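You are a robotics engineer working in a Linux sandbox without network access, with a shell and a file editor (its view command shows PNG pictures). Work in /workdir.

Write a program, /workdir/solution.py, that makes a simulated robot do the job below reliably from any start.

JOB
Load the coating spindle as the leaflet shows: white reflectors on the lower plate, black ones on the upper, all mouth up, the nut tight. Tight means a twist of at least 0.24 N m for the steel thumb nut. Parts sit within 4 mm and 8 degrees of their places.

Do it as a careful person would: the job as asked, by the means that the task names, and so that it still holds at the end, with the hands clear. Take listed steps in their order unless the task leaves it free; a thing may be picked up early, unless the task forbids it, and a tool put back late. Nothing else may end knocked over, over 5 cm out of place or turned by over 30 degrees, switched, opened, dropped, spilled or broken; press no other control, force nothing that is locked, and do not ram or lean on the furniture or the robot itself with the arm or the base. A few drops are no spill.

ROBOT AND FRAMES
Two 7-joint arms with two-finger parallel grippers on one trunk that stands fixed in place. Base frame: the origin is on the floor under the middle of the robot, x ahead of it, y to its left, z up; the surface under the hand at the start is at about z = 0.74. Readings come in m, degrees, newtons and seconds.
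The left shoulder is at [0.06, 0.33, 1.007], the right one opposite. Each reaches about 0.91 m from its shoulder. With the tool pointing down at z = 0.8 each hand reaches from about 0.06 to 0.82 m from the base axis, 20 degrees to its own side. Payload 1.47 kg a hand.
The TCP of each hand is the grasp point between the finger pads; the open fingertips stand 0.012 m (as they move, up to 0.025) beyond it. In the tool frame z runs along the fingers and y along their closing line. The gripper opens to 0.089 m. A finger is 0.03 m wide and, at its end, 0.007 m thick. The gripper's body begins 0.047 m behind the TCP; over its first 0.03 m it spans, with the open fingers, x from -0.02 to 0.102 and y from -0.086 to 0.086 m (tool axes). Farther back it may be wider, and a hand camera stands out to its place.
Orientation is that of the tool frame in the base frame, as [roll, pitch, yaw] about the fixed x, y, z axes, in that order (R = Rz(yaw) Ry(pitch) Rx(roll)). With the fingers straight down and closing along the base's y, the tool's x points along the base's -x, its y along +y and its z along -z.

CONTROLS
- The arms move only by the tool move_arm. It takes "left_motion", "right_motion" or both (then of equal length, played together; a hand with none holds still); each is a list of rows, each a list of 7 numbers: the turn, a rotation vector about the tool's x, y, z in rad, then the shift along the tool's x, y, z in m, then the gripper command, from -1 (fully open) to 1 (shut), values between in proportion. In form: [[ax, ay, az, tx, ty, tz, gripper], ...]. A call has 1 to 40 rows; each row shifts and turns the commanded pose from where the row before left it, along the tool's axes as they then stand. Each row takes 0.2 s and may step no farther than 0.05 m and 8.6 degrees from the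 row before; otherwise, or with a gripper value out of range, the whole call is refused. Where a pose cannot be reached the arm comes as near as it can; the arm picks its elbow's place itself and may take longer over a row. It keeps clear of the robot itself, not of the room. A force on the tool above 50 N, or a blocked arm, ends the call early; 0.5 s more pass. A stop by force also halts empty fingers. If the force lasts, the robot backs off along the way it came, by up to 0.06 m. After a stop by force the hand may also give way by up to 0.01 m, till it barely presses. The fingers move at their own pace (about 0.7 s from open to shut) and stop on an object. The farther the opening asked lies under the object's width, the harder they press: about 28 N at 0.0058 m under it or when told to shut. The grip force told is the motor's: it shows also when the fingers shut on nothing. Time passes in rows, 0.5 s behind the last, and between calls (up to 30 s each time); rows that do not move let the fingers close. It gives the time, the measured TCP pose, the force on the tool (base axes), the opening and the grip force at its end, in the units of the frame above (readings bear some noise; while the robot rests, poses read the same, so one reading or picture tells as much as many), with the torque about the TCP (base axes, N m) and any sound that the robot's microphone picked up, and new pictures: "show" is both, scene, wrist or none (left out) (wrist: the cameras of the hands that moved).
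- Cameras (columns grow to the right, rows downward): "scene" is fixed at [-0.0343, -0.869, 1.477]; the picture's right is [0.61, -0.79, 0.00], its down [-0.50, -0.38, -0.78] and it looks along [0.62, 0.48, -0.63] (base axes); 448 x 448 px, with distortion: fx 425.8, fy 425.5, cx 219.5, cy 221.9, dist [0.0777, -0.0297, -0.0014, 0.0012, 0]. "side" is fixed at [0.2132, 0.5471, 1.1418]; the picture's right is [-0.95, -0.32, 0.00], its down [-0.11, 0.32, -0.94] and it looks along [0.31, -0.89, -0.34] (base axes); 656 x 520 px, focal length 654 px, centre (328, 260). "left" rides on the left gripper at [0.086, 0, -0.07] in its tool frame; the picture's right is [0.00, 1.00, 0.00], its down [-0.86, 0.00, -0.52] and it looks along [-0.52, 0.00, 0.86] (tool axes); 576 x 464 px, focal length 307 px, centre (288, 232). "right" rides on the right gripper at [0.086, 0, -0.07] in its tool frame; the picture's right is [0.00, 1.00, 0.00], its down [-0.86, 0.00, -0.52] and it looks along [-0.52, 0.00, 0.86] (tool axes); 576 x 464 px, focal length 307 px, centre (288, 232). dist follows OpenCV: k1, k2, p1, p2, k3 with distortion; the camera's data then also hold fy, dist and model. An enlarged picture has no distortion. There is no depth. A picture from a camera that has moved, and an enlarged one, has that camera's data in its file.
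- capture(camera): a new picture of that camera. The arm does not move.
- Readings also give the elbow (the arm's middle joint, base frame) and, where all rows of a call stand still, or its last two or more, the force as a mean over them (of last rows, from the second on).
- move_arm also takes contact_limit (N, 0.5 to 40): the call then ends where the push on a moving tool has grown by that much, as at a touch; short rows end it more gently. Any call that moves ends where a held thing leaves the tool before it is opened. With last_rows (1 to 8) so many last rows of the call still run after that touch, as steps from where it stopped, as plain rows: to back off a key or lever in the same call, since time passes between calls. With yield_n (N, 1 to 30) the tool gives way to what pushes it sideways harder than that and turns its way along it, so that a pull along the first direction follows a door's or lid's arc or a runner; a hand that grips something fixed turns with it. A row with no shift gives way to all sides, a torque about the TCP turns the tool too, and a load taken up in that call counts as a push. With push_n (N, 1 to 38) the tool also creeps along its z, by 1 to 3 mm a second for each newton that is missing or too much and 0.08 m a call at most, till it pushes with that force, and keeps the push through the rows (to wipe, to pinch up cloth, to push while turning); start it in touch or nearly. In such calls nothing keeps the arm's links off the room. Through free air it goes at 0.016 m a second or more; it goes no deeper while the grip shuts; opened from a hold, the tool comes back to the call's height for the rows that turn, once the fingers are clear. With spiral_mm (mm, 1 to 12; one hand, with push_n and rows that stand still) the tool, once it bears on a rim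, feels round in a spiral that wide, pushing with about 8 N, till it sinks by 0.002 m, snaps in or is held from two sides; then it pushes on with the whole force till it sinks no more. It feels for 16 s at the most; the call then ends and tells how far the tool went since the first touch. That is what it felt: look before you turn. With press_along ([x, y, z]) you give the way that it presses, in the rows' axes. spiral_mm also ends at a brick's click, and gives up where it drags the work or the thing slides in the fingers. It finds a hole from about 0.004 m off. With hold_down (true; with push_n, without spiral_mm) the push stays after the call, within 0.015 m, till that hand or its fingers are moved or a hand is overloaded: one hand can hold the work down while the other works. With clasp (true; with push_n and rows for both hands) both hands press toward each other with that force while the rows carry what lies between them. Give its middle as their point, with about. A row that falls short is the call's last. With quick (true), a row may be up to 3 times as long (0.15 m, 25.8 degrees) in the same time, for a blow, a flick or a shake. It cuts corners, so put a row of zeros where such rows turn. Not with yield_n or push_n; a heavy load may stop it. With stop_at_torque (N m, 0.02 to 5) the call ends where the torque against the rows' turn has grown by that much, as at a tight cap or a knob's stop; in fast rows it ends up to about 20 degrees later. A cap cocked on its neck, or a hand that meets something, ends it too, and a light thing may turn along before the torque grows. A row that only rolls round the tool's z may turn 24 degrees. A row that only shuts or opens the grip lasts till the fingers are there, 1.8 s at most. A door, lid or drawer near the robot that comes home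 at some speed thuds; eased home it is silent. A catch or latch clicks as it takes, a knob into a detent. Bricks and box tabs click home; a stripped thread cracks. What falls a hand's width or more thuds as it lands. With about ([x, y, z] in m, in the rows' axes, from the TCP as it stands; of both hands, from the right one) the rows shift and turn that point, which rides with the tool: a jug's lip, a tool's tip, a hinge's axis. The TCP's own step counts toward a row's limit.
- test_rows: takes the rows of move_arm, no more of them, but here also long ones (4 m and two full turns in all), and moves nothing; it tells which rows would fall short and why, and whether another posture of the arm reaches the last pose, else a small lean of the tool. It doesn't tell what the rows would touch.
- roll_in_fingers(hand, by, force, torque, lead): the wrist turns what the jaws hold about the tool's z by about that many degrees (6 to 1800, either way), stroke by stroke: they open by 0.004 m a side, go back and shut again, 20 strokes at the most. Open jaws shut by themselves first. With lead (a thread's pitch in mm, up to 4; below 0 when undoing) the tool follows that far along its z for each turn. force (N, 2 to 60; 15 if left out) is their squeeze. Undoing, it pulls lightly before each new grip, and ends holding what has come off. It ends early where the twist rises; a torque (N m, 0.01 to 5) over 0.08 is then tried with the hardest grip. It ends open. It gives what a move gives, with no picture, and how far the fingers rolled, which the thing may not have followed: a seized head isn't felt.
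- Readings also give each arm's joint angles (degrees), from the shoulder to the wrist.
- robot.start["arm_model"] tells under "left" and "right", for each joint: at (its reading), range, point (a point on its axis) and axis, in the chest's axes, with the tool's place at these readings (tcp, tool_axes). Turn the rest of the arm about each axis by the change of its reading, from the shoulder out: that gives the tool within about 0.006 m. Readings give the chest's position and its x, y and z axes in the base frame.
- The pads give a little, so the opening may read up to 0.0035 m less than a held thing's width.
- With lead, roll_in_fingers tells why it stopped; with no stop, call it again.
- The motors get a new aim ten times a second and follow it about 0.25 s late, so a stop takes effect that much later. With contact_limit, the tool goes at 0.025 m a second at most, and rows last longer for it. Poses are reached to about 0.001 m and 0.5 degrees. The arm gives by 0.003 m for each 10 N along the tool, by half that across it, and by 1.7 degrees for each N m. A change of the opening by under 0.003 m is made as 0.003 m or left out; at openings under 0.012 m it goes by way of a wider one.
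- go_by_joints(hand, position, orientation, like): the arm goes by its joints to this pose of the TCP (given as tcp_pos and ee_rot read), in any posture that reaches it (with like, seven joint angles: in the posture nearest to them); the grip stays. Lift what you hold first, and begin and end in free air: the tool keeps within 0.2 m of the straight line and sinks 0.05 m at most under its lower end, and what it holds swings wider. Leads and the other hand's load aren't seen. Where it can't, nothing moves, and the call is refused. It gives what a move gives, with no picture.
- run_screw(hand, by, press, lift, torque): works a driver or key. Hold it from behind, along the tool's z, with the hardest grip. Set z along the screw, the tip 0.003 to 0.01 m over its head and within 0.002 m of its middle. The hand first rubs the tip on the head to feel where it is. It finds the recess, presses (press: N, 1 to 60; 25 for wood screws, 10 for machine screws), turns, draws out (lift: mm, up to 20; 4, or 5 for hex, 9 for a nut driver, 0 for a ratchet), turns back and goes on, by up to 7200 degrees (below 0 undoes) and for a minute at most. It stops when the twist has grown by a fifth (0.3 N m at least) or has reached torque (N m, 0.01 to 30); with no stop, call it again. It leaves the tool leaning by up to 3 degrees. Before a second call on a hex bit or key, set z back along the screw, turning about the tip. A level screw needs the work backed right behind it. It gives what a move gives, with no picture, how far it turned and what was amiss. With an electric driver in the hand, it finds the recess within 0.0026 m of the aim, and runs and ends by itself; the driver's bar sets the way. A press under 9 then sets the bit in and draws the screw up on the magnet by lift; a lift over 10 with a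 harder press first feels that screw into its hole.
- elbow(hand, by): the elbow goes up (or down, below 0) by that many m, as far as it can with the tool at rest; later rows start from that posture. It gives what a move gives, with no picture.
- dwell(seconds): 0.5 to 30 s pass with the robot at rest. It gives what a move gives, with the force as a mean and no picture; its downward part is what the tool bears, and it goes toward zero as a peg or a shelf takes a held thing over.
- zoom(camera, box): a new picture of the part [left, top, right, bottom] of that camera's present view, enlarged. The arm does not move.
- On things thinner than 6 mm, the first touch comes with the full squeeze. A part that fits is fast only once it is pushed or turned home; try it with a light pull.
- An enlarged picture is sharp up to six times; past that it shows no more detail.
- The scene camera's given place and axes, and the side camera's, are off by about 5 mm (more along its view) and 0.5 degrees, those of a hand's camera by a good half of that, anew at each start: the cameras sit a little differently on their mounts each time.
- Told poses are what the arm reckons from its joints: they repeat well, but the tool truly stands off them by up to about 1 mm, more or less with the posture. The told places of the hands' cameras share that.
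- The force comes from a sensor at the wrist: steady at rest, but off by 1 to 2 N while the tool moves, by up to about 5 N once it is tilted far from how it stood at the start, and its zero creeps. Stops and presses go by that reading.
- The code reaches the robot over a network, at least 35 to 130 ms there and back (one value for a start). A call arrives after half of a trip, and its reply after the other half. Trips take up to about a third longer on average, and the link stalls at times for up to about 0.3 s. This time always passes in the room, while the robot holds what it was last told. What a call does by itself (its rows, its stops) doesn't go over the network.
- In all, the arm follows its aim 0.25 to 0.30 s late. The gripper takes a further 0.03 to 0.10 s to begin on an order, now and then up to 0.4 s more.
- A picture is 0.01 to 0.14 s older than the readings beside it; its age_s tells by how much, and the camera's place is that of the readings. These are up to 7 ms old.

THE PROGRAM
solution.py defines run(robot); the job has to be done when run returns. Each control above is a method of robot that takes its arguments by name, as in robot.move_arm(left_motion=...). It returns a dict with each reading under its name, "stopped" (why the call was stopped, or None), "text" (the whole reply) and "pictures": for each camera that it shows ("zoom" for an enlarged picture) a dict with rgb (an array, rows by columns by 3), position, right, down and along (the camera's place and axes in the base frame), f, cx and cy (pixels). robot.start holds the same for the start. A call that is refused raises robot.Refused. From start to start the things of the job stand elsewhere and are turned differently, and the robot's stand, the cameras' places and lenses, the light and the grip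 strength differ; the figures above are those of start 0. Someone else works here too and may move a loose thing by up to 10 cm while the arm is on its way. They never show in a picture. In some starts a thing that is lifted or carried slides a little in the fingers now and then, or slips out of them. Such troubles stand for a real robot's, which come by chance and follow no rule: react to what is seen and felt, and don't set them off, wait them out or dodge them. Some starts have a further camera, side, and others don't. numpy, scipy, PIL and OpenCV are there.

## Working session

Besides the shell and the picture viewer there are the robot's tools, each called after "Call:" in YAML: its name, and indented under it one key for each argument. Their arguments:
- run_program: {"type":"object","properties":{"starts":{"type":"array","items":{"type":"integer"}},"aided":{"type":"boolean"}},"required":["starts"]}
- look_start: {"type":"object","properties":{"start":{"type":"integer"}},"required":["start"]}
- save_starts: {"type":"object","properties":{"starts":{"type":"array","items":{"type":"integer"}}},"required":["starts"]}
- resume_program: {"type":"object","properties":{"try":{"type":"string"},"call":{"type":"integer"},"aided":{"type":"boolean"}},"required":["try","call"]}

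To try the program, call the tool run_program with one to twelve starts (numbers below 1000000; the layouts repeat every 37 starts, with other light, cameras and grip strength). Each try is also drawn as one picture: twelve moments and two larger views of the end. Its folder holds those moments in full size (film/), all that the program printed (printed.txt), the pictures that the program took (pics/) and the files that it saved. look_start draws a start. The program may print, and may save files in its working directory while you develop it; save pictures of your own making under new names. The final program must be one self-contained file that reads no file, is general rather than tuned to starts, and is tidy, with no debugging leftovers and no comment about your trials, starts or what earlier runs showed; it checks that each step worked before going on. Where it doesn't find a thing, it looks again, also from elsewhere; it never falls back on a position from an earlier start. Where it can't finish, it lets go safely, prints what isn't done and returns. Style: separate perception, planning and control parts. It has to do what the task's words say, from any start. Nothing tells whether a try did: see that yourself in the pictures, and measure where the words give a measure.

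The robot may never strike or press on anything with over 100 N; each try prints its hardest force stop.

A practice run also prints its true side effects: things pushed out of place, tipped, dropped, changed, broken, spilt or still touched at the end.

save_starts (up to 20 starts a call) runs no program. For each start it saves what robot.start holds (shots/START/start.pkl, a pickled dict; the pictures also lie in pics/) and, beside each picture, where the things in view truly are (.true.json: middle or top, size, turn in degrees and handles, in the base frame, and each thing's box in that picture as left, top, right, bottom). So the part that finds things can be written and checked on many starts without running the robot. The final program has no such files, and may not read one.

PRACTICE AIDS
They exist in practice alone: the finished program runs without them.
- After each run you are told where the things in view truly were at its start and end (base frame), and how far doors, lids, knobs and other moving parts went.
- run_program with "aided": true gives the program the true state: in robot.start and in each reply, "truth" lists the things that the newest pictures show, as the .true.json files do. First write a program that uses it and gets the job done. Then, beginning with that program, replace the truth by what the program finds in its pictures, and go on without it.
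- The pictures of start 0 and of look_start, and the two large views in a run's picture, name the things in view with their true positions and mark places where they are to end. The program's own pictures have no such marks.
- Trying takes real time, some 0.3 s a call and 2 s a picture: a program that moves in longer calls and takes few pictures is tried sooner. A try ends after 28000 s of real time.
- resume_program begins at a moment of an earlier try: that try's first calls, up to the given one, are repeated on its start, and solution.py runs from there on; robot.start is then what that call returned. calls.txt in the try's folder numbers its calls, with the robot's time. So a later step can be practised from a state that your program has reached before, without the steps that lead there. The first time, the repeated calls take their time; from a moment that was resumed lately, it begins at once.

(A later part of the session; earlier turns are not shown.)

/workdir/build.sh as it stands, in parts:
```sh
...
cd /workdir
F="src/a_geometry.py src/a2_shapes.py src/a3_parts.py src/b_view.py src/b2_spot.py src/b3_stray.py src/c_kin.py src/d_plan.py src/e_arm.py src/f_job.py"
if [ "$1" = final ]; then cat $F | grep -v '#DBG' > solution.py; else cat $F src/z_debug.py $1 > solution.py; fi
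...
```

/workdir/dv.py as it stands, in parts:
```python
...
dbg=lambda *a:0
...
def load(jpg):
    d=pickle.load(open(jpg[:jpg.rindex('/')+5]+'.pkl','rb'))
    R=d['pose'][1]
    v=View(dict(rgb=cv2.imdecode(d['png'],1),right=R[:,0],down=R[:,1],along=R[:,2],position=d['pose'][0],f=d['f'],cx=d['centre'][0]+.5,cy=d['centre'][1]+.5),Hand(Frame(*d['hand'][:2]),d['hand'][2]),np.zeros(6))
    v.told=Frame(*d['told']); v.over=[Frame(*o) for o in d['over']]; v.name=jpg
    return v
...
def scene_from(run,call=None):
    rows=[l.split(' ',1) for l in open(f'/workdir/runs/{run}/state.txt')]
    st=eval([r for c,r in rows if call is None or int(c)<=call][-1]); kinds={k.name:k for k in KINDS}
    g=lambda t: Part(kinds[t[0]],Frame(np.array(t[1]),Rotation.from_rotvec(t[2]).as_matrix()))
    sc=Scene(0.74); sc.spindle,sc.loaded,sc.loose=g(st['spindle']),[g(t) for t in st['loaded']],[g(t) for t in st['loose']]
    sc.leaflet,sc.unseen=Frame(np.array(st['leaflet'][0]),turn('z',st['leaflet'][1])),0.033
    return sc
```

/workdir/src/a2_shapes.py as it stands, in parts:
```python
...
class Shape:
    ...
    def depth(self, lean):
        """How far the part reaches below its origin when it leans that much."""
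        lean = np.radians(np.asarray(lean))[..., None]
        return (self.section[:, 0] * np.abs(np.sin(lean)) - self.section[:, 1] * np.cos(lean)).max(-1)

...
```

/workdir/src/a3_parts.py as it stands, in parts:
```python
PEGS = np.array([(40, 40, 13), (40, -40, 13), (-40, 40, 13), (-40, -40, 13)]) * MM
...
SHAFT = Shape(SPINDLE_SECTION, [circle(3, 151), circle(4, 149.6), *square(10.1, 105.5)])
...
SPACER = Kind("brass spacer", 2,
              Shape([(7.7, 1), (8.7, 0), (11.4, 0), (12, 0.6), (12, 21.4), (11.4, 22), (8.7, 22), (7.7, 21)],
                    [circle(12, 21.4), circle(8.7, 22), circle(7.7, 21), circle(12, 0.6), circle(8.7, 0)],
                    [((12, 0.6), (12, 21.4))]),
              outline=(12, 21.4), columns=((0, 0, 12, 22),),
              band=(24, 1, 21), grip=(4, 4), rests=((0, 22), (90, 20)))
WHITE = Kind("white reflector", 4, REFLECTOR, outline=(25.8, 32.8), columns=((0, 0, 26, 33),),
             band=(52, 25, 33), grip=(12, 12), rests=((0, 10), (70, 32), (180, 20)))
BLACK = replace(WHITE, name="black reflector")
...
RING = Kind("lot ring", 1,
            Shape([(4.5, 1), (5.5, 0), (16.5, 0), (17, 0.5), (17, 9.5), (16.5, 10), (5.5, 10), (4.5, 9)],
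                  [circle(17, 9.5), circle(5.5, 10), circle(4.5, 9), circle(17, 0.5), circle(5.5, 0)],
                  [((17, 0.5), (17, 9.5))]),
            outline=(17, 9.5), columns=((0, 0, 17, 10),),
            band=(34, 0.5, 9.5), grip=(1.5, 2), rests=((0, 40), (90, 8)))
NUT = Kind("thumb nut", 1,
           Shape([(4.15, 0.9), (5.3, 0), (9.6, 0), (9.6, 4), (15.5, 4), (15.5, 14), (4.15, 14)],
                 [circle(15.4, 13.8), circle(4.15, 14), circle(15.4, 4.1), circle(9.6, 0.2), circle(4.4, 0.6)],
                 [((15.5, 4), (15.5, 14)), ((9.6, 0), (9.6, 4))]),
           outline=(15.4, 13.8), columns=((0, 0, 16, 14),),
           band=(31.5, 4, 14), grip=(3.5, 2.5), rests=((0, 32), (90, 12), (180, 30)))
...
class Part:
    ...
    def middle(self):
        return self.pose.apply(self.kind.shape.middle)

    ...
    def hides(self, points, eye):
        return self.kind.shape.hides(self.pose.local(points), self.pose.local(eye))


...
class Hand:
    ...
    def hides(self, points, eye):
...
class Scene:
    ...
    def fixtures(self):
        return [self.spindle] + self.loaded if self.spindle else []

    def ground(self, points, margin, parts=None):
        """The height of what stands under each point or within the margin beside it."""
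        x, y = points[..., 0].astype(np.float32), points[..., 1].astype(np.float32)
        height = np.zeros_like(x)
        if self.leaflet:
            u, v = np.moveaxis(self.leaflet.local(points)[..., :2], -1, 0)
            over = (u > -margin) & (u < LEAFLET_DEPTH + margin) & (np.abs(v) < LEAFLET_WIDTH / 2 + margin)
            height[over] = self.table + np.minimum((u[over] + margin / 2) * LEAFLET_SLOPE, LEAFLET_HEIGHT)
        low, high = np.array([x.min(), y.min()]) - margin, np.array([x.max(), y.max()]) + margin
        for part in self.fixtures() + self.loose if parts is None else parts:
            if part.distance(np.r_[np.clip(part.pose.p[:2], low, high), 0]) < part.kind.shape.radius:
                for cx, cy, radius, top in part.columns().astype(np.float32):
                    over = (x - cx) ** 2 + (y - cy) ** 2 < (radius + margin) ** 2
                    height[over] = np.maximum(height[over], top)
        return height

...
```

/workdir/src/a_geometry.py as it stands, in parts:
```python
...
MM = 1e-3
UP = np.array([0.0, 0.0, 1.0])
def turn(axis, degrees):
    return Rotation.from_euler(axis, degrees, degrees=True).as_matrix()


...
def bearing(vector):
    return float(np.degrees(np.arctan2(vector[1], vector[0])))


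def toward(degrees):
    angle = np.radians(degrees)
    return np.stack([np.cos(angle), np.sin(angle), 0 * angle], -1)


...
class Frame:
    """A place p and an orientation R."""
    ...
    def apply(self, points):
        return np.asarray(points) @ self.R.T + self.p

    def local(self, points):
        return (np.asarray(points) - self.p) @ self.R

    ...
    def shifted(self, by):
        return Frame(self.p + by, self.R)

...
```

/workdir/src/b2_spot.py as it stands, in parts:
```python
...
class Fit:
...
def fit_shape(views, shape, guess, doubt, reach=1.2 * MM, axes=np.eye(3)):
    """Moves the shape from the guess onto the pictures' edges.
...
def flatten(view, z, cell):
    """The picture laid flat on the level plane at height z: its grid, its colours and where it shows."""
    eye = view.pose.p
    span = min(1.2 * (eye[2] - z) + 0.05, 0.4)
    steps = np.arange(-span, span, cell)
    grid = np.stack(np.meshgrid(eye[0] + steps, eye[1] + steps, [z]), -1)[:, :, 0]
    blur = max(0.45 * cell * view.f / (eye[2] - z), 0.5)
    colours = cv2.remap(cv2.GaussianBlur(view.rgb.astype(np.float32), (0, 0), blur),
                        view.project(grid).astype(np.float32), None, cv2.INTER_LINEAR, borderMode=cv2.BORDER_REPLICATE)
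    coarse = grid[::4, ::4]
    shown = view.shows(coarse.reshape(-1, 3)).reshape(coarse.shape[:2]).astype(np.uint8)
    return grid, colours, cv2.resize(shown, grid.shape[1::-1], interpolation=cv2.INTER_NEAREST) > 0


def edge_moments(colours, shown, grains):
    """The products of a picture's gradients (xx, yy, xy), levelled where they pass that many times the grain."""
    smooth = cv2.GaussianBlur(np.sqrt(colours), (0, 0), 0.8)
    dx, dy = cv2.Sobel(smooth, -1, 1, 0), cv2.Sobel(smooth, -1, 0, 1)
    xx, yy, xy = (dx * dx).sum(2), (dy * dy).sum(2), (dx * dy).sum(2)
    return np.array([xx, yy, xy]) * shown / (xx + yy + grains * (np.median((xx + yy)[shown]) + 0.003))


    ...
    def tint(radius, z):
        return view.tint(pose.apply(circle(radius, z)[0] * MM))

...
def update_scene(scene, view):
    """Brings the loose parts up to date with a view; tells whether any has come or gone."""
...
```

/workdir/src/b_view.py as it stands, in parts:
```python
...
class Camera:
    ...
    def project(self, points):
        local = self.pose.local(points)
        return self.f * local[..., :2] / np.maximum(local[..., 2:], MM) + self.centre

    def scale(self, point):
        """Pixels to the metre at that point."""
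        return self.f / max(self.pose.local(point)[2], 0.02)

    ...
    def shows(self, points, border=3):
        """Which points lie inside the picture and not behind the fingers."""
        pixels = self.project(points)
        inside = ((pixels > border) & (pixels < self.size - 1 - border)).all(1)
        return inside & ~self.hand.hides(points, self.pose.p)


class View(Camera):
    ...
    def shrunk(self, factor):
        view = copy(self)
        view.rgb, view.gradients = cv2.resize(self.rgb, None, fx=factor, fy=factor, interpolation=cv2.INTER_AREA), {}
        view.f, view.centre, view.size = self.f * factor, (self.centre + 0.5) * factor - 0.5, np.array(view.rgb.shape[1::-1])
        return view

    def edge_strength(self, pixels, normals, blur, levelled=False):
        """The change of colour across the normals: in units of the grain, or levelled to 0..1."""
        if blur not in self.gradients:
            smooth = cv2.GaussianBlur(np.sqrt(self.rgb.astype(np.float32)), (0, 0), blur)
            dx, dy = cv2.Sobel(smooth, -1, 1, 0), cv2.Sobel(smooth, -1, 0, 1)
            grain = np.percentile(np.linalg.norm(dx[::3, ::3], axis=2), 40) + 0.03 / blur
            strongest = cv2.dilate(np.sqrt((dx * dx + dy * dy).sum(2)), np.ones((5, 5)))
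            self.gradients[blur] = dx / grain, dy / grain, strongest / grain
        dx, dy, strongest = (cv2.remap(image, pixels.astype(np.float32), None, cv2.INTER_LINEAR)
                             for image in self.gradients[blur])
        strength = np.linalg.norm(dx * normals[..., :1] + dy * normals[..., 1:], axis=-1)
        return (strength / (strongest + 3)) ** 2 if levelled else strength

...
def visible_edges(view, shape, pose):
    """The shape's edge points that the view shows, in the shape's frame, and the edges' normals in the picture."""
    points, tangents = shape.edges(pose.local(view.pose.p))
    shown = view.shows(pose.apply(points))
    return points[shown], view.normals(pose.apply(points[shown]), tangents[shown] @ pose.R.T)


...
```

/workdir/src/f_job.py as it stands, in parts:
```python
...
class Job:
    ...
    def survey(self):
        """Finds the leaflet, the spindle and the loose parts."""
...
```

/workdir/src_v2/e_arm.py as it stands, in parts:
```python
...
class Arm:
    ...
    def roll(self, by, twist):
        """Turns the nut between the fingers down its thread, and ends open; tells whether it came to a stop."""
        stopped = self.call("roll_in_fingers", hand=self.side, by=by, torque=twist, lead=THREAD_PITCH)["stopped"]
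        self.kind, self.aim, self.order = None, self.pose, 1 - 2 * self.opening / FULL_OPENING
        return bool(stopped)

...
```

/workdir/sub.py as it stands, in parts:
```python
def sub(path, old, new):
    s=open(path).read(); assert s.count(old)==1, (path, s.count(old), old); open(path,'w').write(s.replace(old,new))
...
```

View /workdir/m.png

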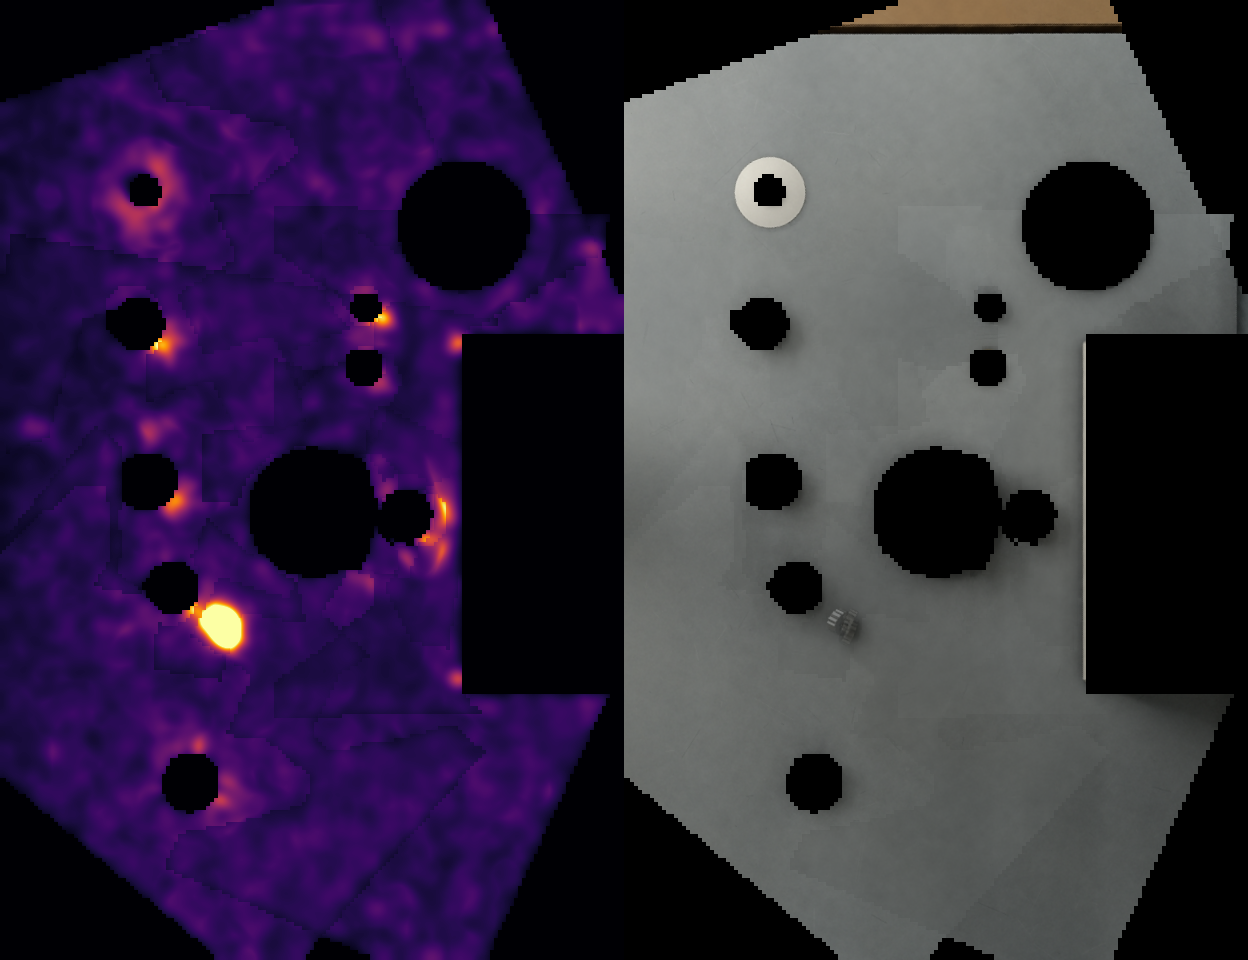

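```bash
cd /workdir; cat > src/b3_stray.py <<'E'


def odd_places(views, scene):
    """Places of the table where the views show corners and curves of something unknown, each with how clearly."""
    cell = 1.25 * MM
    grid = np.stack(np.meshgrid(np.arange(0.22, 1.0, cell), np.arange(-1.0, 0.25, cell), [scene.table]), -1)[:, :, 0]
    coarse, unrest, counts = grid[2::4, 2::4], np.zeros(grid.shape[:2]), np.zeros(grid.shape[:2])
    for view in views:
        points = coarse.reshape(-1, 3)
        shown = view.shows(points)
        shown[shown] = ~scene.hides(points[shown], view.pose.p, scene.parts(), 4 * MM)
        shown = cv2.resize(shown.reshape(coarse.shape[:2]).astype(np.float32), grid.shape[1::-1]) > 0.99
        moments = edge_moments(view.colours(grid, 0.5), shown, 30)
        xx, yy, xy = (cv2.GaussianBlur(moment, (0, 0), 7) for moment in moments)
        unrest += shown * (xx + yy - np.hypot(xx - yy, 2 * xy))
        counts += shown
    unrest /= np.maximum(counts, 1)
    peaks = (unrest > 0.1) & (unrest == cv2.dilate(unrest, np.ones((61, 61))))
    return list(zip(unrest[peaks], grid[peaks]))


def unknown_edges(view, scene, directions=8):
    """For each direction, how clearly the pixels show an edge across it that is none of a known part's; in percent."""
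    pixels = np.stack(np.meshgrid(*map(np.arange, view.size)), -1)
    strength = np.array([view.edge_strength(pixels, toward(180 * i / directions)[:2], 0.9, levelled=True)
                         for i in range(directions)])
    known = np.zeros(pixels.shape[:2], np.uint8)
    for part in scene.parts():
        points, normals = visible_edges(view, part.kind.shape, part.pose)
        for pixel, along in zip(view.project(part.pose.apply(points)), normals[:, ::-1] * [1, -1]):
            along = along * 1.2 * MM * view.scale(part.pose.p)
            cv2.line(known, tuple((pixel - along).round().astype(int)), tuple((pixel + along).round().astype(int)), 1, 2)
    strength = 100 * (strength - np.roll(strength, directions // 2, 0)) * (known == 0)
    return np.array([cv2.dilate(image.astype(np.int16), np.ones((3, 3))) for image in strength])


@lru_cache(maxsize=None)
def edges_from(shape, slant):
    return shape.edges(shape.middle + 0.3 * turn("y", slant) @ UP)


def edge_pixels(view, shape, pose, directions):
    """Direction, row and column of each edge point that a round shape at that pose shows."""
    eye = pose.local(view.pose.p) - shape.middle
    points, tangents = edges_from(shape, 4 * round(np.degrees(np.arctan2(np.hypot(*eye[:2]), eye[2])) / 4))
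    facing = Frame(pose.p, pose.R @ turn("z", bearing(eye)))
    x, y = view.normals(facing.apply(points), tangents @ facing.R.T).T
    columns, rows = view.project(facing.apply(points)).round().astype(int).T
    return (np.arctan2(y, x) / np.pi * directions).round().astype(int) % directions, rows, columns


def bearing_bonus(scene, kind, middles, under, lean):
    """Favours the middles at which a part of that lean rests on the table, and bans those where it would float."""
    bottoms = middles[:, 2] - kind.shape.depth(lean) - kind.shape.middle[2] * np.cos(np.radians(lean))
    on_table = (np.abs(bottoms - scene.table) < 4 * MM) & any(lean == rest for rest, _ in kind.rests)
    on_things = (bottoms > scene.table - 4 * MM) & (bottoms < under + 4 * MM)
    return np.select([on_table, on_things], [0.02, 0], -np.inf)


def sweep(views, edges, scene, kind, middles):
    """Tries such a part every way up at each of the middles; gives the best place for each way up."""
    shape, centre, pad, found = kind.round_shape, middles.mean(0), 400, []
    under, lookups = scene.ground(middles, shape.radius), []
    for view, images in zip(views, edges):
        shifts = (view.project(middles) - view.project(centre)).round().astype(int)[:, ::-1]
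        images = np.pad(images, ((0, 0), (pad, pad), (pad, pad)))
        windows = np.lib.stride_tricks.sliding_window_view(images, np.ptp(shifts, axis=0) + 1, (1, 2))
        lookups.append((view, windows, shifts.min(0) + pad, tuple((shifts - shifts.min(0)).T)))
    for lean in range(0, 181, 10):
        bonus = bearing_bonus(scene, kind, middles, under, lean)
        spins = np.linspace(0, 360, int(32 * np.sin(np.radians(lean))) + 1, endpoint=False)
        for spin in spins if bonus.max() >= 0 else ():
            pose, scores = Frame(centre, turn("yz", (lean, spin))) @ Frame(-shape.middle), bonus.copy()
            for view, windows, corner, shifts in lookups:
                directions, rows, columns = edge_pixels(view, shape, pose, len(windows))
                sums = windows[directions, rows + corner[0], columns + corner[1]].sum(0, np.int16)
                scores += sums[shifts] / (100 * len(rows) * len(views))
            found.append(Part(kind, pose.shifted(middles[scores.argmax()] - centre), scores.max()))
    return found


def has_colour(view, kind, pose):
    brightness, yellowness = view.tint(pose.apply(0.8 * (kind.shape.points - kind.shape.middle) + kind.shape.middle))
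    if kind in (SPACER, RING):
        return yellowness > 0.4
    return yellowness < 0.4 and (brightness < -0.35 if kind is BLACK else brightness > -0.7 or kind is not WHITE)


def fit_stray(views, kind, guess):
    """A part that may lie any way up, near the guess."""
    return fit_shape(views, kind.round_shape, guess, np.r_[[5 * MM] * 3, [0.15] * 3], kind.shape.radius / 8)


def spot_stray(views, scene, kind, places):
    """Such a part, lying any way up on the table or on other things near one of the places; or None."""
    radius, reach, guesses = kind.shape.radius, 0.045, []
    coarse = [view.shrunk(min(18 / radius / view.scale(places[0]), 1)) for view in views]
    edges = [unknown_edges(view, scene) for view in coarse]
    level, upright = np.arange(-reach, reach, radius / 9), np.arange(0, 0.032, radius / 9)
    block = np.stack(np.meshgrid(level, level, upright), -1).reshape(-1, 3)
    for place in places:
        top = np.clip(scene.ground(place[None], reach + 0.01)[0], scene.table, scene.table + SHAFT.height)
        for height in np.arange(scene.table, top + min(radius, 0.03), 0.032):
            guesses += sweep(coarse, edges, scene, kind, np.r_[place[:2], height] + block)
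    parts = []
    for guess in sorted(guesses, key=lambda part: -part.score)[:8]:
        fit = fit_stray(views, kind, guess.pose)
        part = Part(kind, fit.pose, fit.score)
        dbg("      stray", kind.name, guess.score, part.middle * 1000, part.pose.lean, bearing(part.pose.R[:, 2]), fit.score) #DBG
        known = any(np.linalg.norm(other.middle - part.middle) < 8 * MM for other in scene.parts())
        if min(guess.score, fit.score) > 0.3 and not known and has_colour(views[0], kind, fit.pose):
            parts.append(part)
    return max(parts, key=lambda part: part.score, default=None)
E
python3 - <<'E'
from sub import *
sub('src/b_view.py','''    def edge_strength(''','''    def colours(self, grid, blur):
        """The picture's colours at a grid of points."""
        return cv2.remap(cv2.GaussianBlur(self.rgb.astype(np.float32), (0, 0), blur), self.project(grid).astype(np.float32),
                         None, cv2.INTER_LINEAR, borderMode=cv2.BORDER_REPLICATE)

    def edge_strength(''')
sub('src/b2_spot.py','''    blur = max(0.45 * cell * view.f / (eye[2] - z), 0.5)
    colours = cv2.remap(cv2.GaussianBlur(view.rgb.astype(np.float32), (0, 0), blur),
                        view.project(grid).astype(np.float32), None, cv2.INTER_LINEAR, borderMode=cv2.BORDER_REPLICATE)
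''','''    colours = view.colours(grid, max(0.45 * cell * view.f / (eye[2] - z), 0.5))
''')
sub('src/a3_parts.py','''    def ground(self''','''    def parts(self):
        return self.fixtures() + self.loose

    def ground(self''')
sub('src/a3_parts.py','self.fixtures() + self.loose if parts is None else parts','self.parts() if parts is None else parts')
E
cat > t_s.py <<'E'
from dv import *
import time,dv
sc=scene_from('022_start12')
SV=[load(f) for f in sorted(glob.glob('runs/022_start12/v0[345]*survey.jpg'))]
for v in SV: update_scene(sc,v)
L=[]; dv.dbg=lambda *a: L.append(a)
S=lambda p: p and (round(float(p.score),2),(p.middle*1000).round(1),round(p.pose.lean),round(bearing(p.pose.R[:,2])))
def T(V,kind,places):
    t=time.time(); L.clear(); p=spot_stray(V,sc,kind,np.array(places)); best=max(L,key=lambda a:a[6]) if L else [0]*7
    print(kind.name,np.array(places[0][:2]),round(time.time()-t,1),S(p),'| top sweep',L and round(L[0][2],2),'best fit',round(best[2],2),np.round(best[3]),round(best[6],2),flush=True)
if __name__=='__main__':
    hints=sorted(odd_places(SV[:6],sc),key=lambda h:-h[0]); print([(round(a,2),b[:2]) for a,b in hints])
    VN=[load(f).shrunk(0.55) for f in sorted(glob.glob(f'runs/022_start12/v*zoom_steel*.jpg'))]
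    VW=[load(f).shrunk(0.55) for f in sorted(glob.glob(f'runs/022_start12/v*zoom_white*.jpg'))]
    for i in range(2): T(VN[i:i+3],NUT,[hints[0][1]])
    quad=sc.spindle.pose.apply(PEGS)
    T(VW[:3],WHITE,quad)
    for kind in (NUT,WHITE,SPACER,BLACK):
        for _,h in hints[:5]:
            vs=sorted([v for v in SV if v.shows(h[None],50)[0]],key=lambda v:np.linalg.norm(v.pose.p-h))[:3]
            T(vs,kind,[h])
        T(sorted([v for v in SV if v.shows(quad,30).all()],key=lambda v:np.linalg.norm(v.pose.p-quad.mean(0)))[:3],kind,quad)
E
python3 t_s.py
```

```text
[(np.float64(0.64), array([ 0.5 , -0.54])), (np.float64(0.19), array([ 0.78, -0.38])), (np.float64(0.18), array([ 0.7 , -0.15])), (np.float64(0.17), array([ 0.42, -0.18])), (np.float64(0.15), array([ 0.44, -0.38])), (np.float64(0.1), array([ 0.5 , -0.75]))]
thumb nut [ 0.5  -0.54] 1.0 (0.37, array([ 497.6, -531.1,  754.8]), 90, -27) | top sweep 0.46 best fit 0.46 [ 498. -531.  755.] 0.37
thumb nut [ 0.5  -0.54] 1.0 (0.37, array([ 497.6, -531. ,  754.9]), 89, -27) | top sweep 0.46 best fit 0.44 [ 498. -531.  755.] 0.37
white reflector [ 0.65 -0.35] 13.4 (0.68, array([ 582.4, -416.3,  793.6]), 21, 112) | top sweep 0.54 best fit 0.54 [ 582. -416.  794.] 0.68
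thumb nut [ 0.5  -0.54] 1.1 (0.3, array([ 497.3, -531.1,  755.4]), 91, -27) | top sweep 0.48 best fit 0.48 [ 497. -531.  755.] 0.3
thumb nut [ 0.78 -0.38] 1.6 (0.31, array([ 798.7, -365.8,  752.1]), 85, 0) | top sweep 0.48 best fit 0.46 [ 799. -366.  752.] 0.31
thumb nut [ 0.7  -0.15] 1.6 None | top sweep 0.3 best fit 0.26 [ 679. -138.  745.] 0.31
thumb nut [ 0.42 -0.18] 1.5 None | top sweep 0.28 best fit 0.27 [ 417. -170.  752.] 0.28
thumb nut [ 0.44 -0.38] 1.6 None | top sweep 0.31 best fit 0.31 [ 433. -369.  763.] 0.27
thumb nut [ 0.65 -0.35] 18.7 (0.3, array([ 574.1, -414.7,  787.6]), 23, -32) | top sweep 0.36 best fit 0.36 [ 574. -415.  788.] 0.3
white reflector [ 0.5  -0.54] 1.0 None | top sweep 0.27 best fit 0.24 [ 453. -497.  766.] 0.22
white reflector [ 0.78 -0.38] 1.4 None | top sweep 0.43 best fit 0.4 [ 806. -419.  771.] 0.29
white reflector [ 0.7  -0.15] 1.3 None | top sweep 0.27 best fit 0.22 [ 683. -134.  755.] 0.2
white reflector [ 0.42 -0.18] 1.4 None | top sweep 0.28 best fit 0.26 [ 405. -160.  772.] 0.26
white reflector [ 0.44 -0.38] 1.4 None | top sweep 0.34 best fit 0.34 [ 418. -356.  771.] 0.38
white reflector [ 0.65 -0.35] 13.2 (0.47, array([ 582.4, -416.4,  794. ]), 21, 110) | top sweep 0.55 best fit 0.55 [ 582. -416.  794.] 0.47
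brass spacer [ 0.5  -0.54] 1.3 None | top sweep 0.41 best fit 0.39 [ 502. -535.  755.] 0.26
brass spacer [ 0.78 -0.38] 2.3 None | top sweep 0.47 best fit 0.46 [ 800. -339.  759.] 0.31
brass spacer [ 0.7  -0.15] 2.0 None | top sweep 0.26 best fit 0.26 [ 683. -139.  752.] 0.26
brass spacer [ 0.42 -0.18] 2.1 None | top sweep 0.28 best fit 0.26 [ 411. -172.  749.] 0.26
brass spacer [ 0.44 -0.38] 2.2 None | top sweep 0.3 best fit 0.28 [ 434. -364.  768.] 0.27
brass spacer [ 0.65 -0.35] 25.3 None | top sweep 0.36 best fit 0.34 [ 580. -412.  786.] 0.26
black reflector [ 0.5  -0.54] 1.0 None | top sweep 0.27 best fit 0.24 [ 453. -497.  766.] 0.22
black reflector [ 0.78 -0.38] 1.4 None | top sweep 0.43 best fit 0.4 [ 806. -419.  771.] 0.29
black reflector [ 0.7  -0.15] 1.3 None | top sweep 0.27 best fit 0.22 [ 683. -134.  755.] 0.2
black reflector [ 0.42 -0.18] 1.3 None | top sweep 0.28 best fit 0.26 [ 405. -160.  772.] 0.26
black reflector [ 0.44 -0.38] 1.4 (0.38, array([ 418.2, -356.4,  771.3]), 1, 84) | top sweep 0.34 best fit 0.34 [ 418. -356.  771.] 0.38
black reflector [ 0.65 -0.35] 14.8 None | top sweep 0.55 best fit 0.55 [ 582. -416.  794.] 0.47
```

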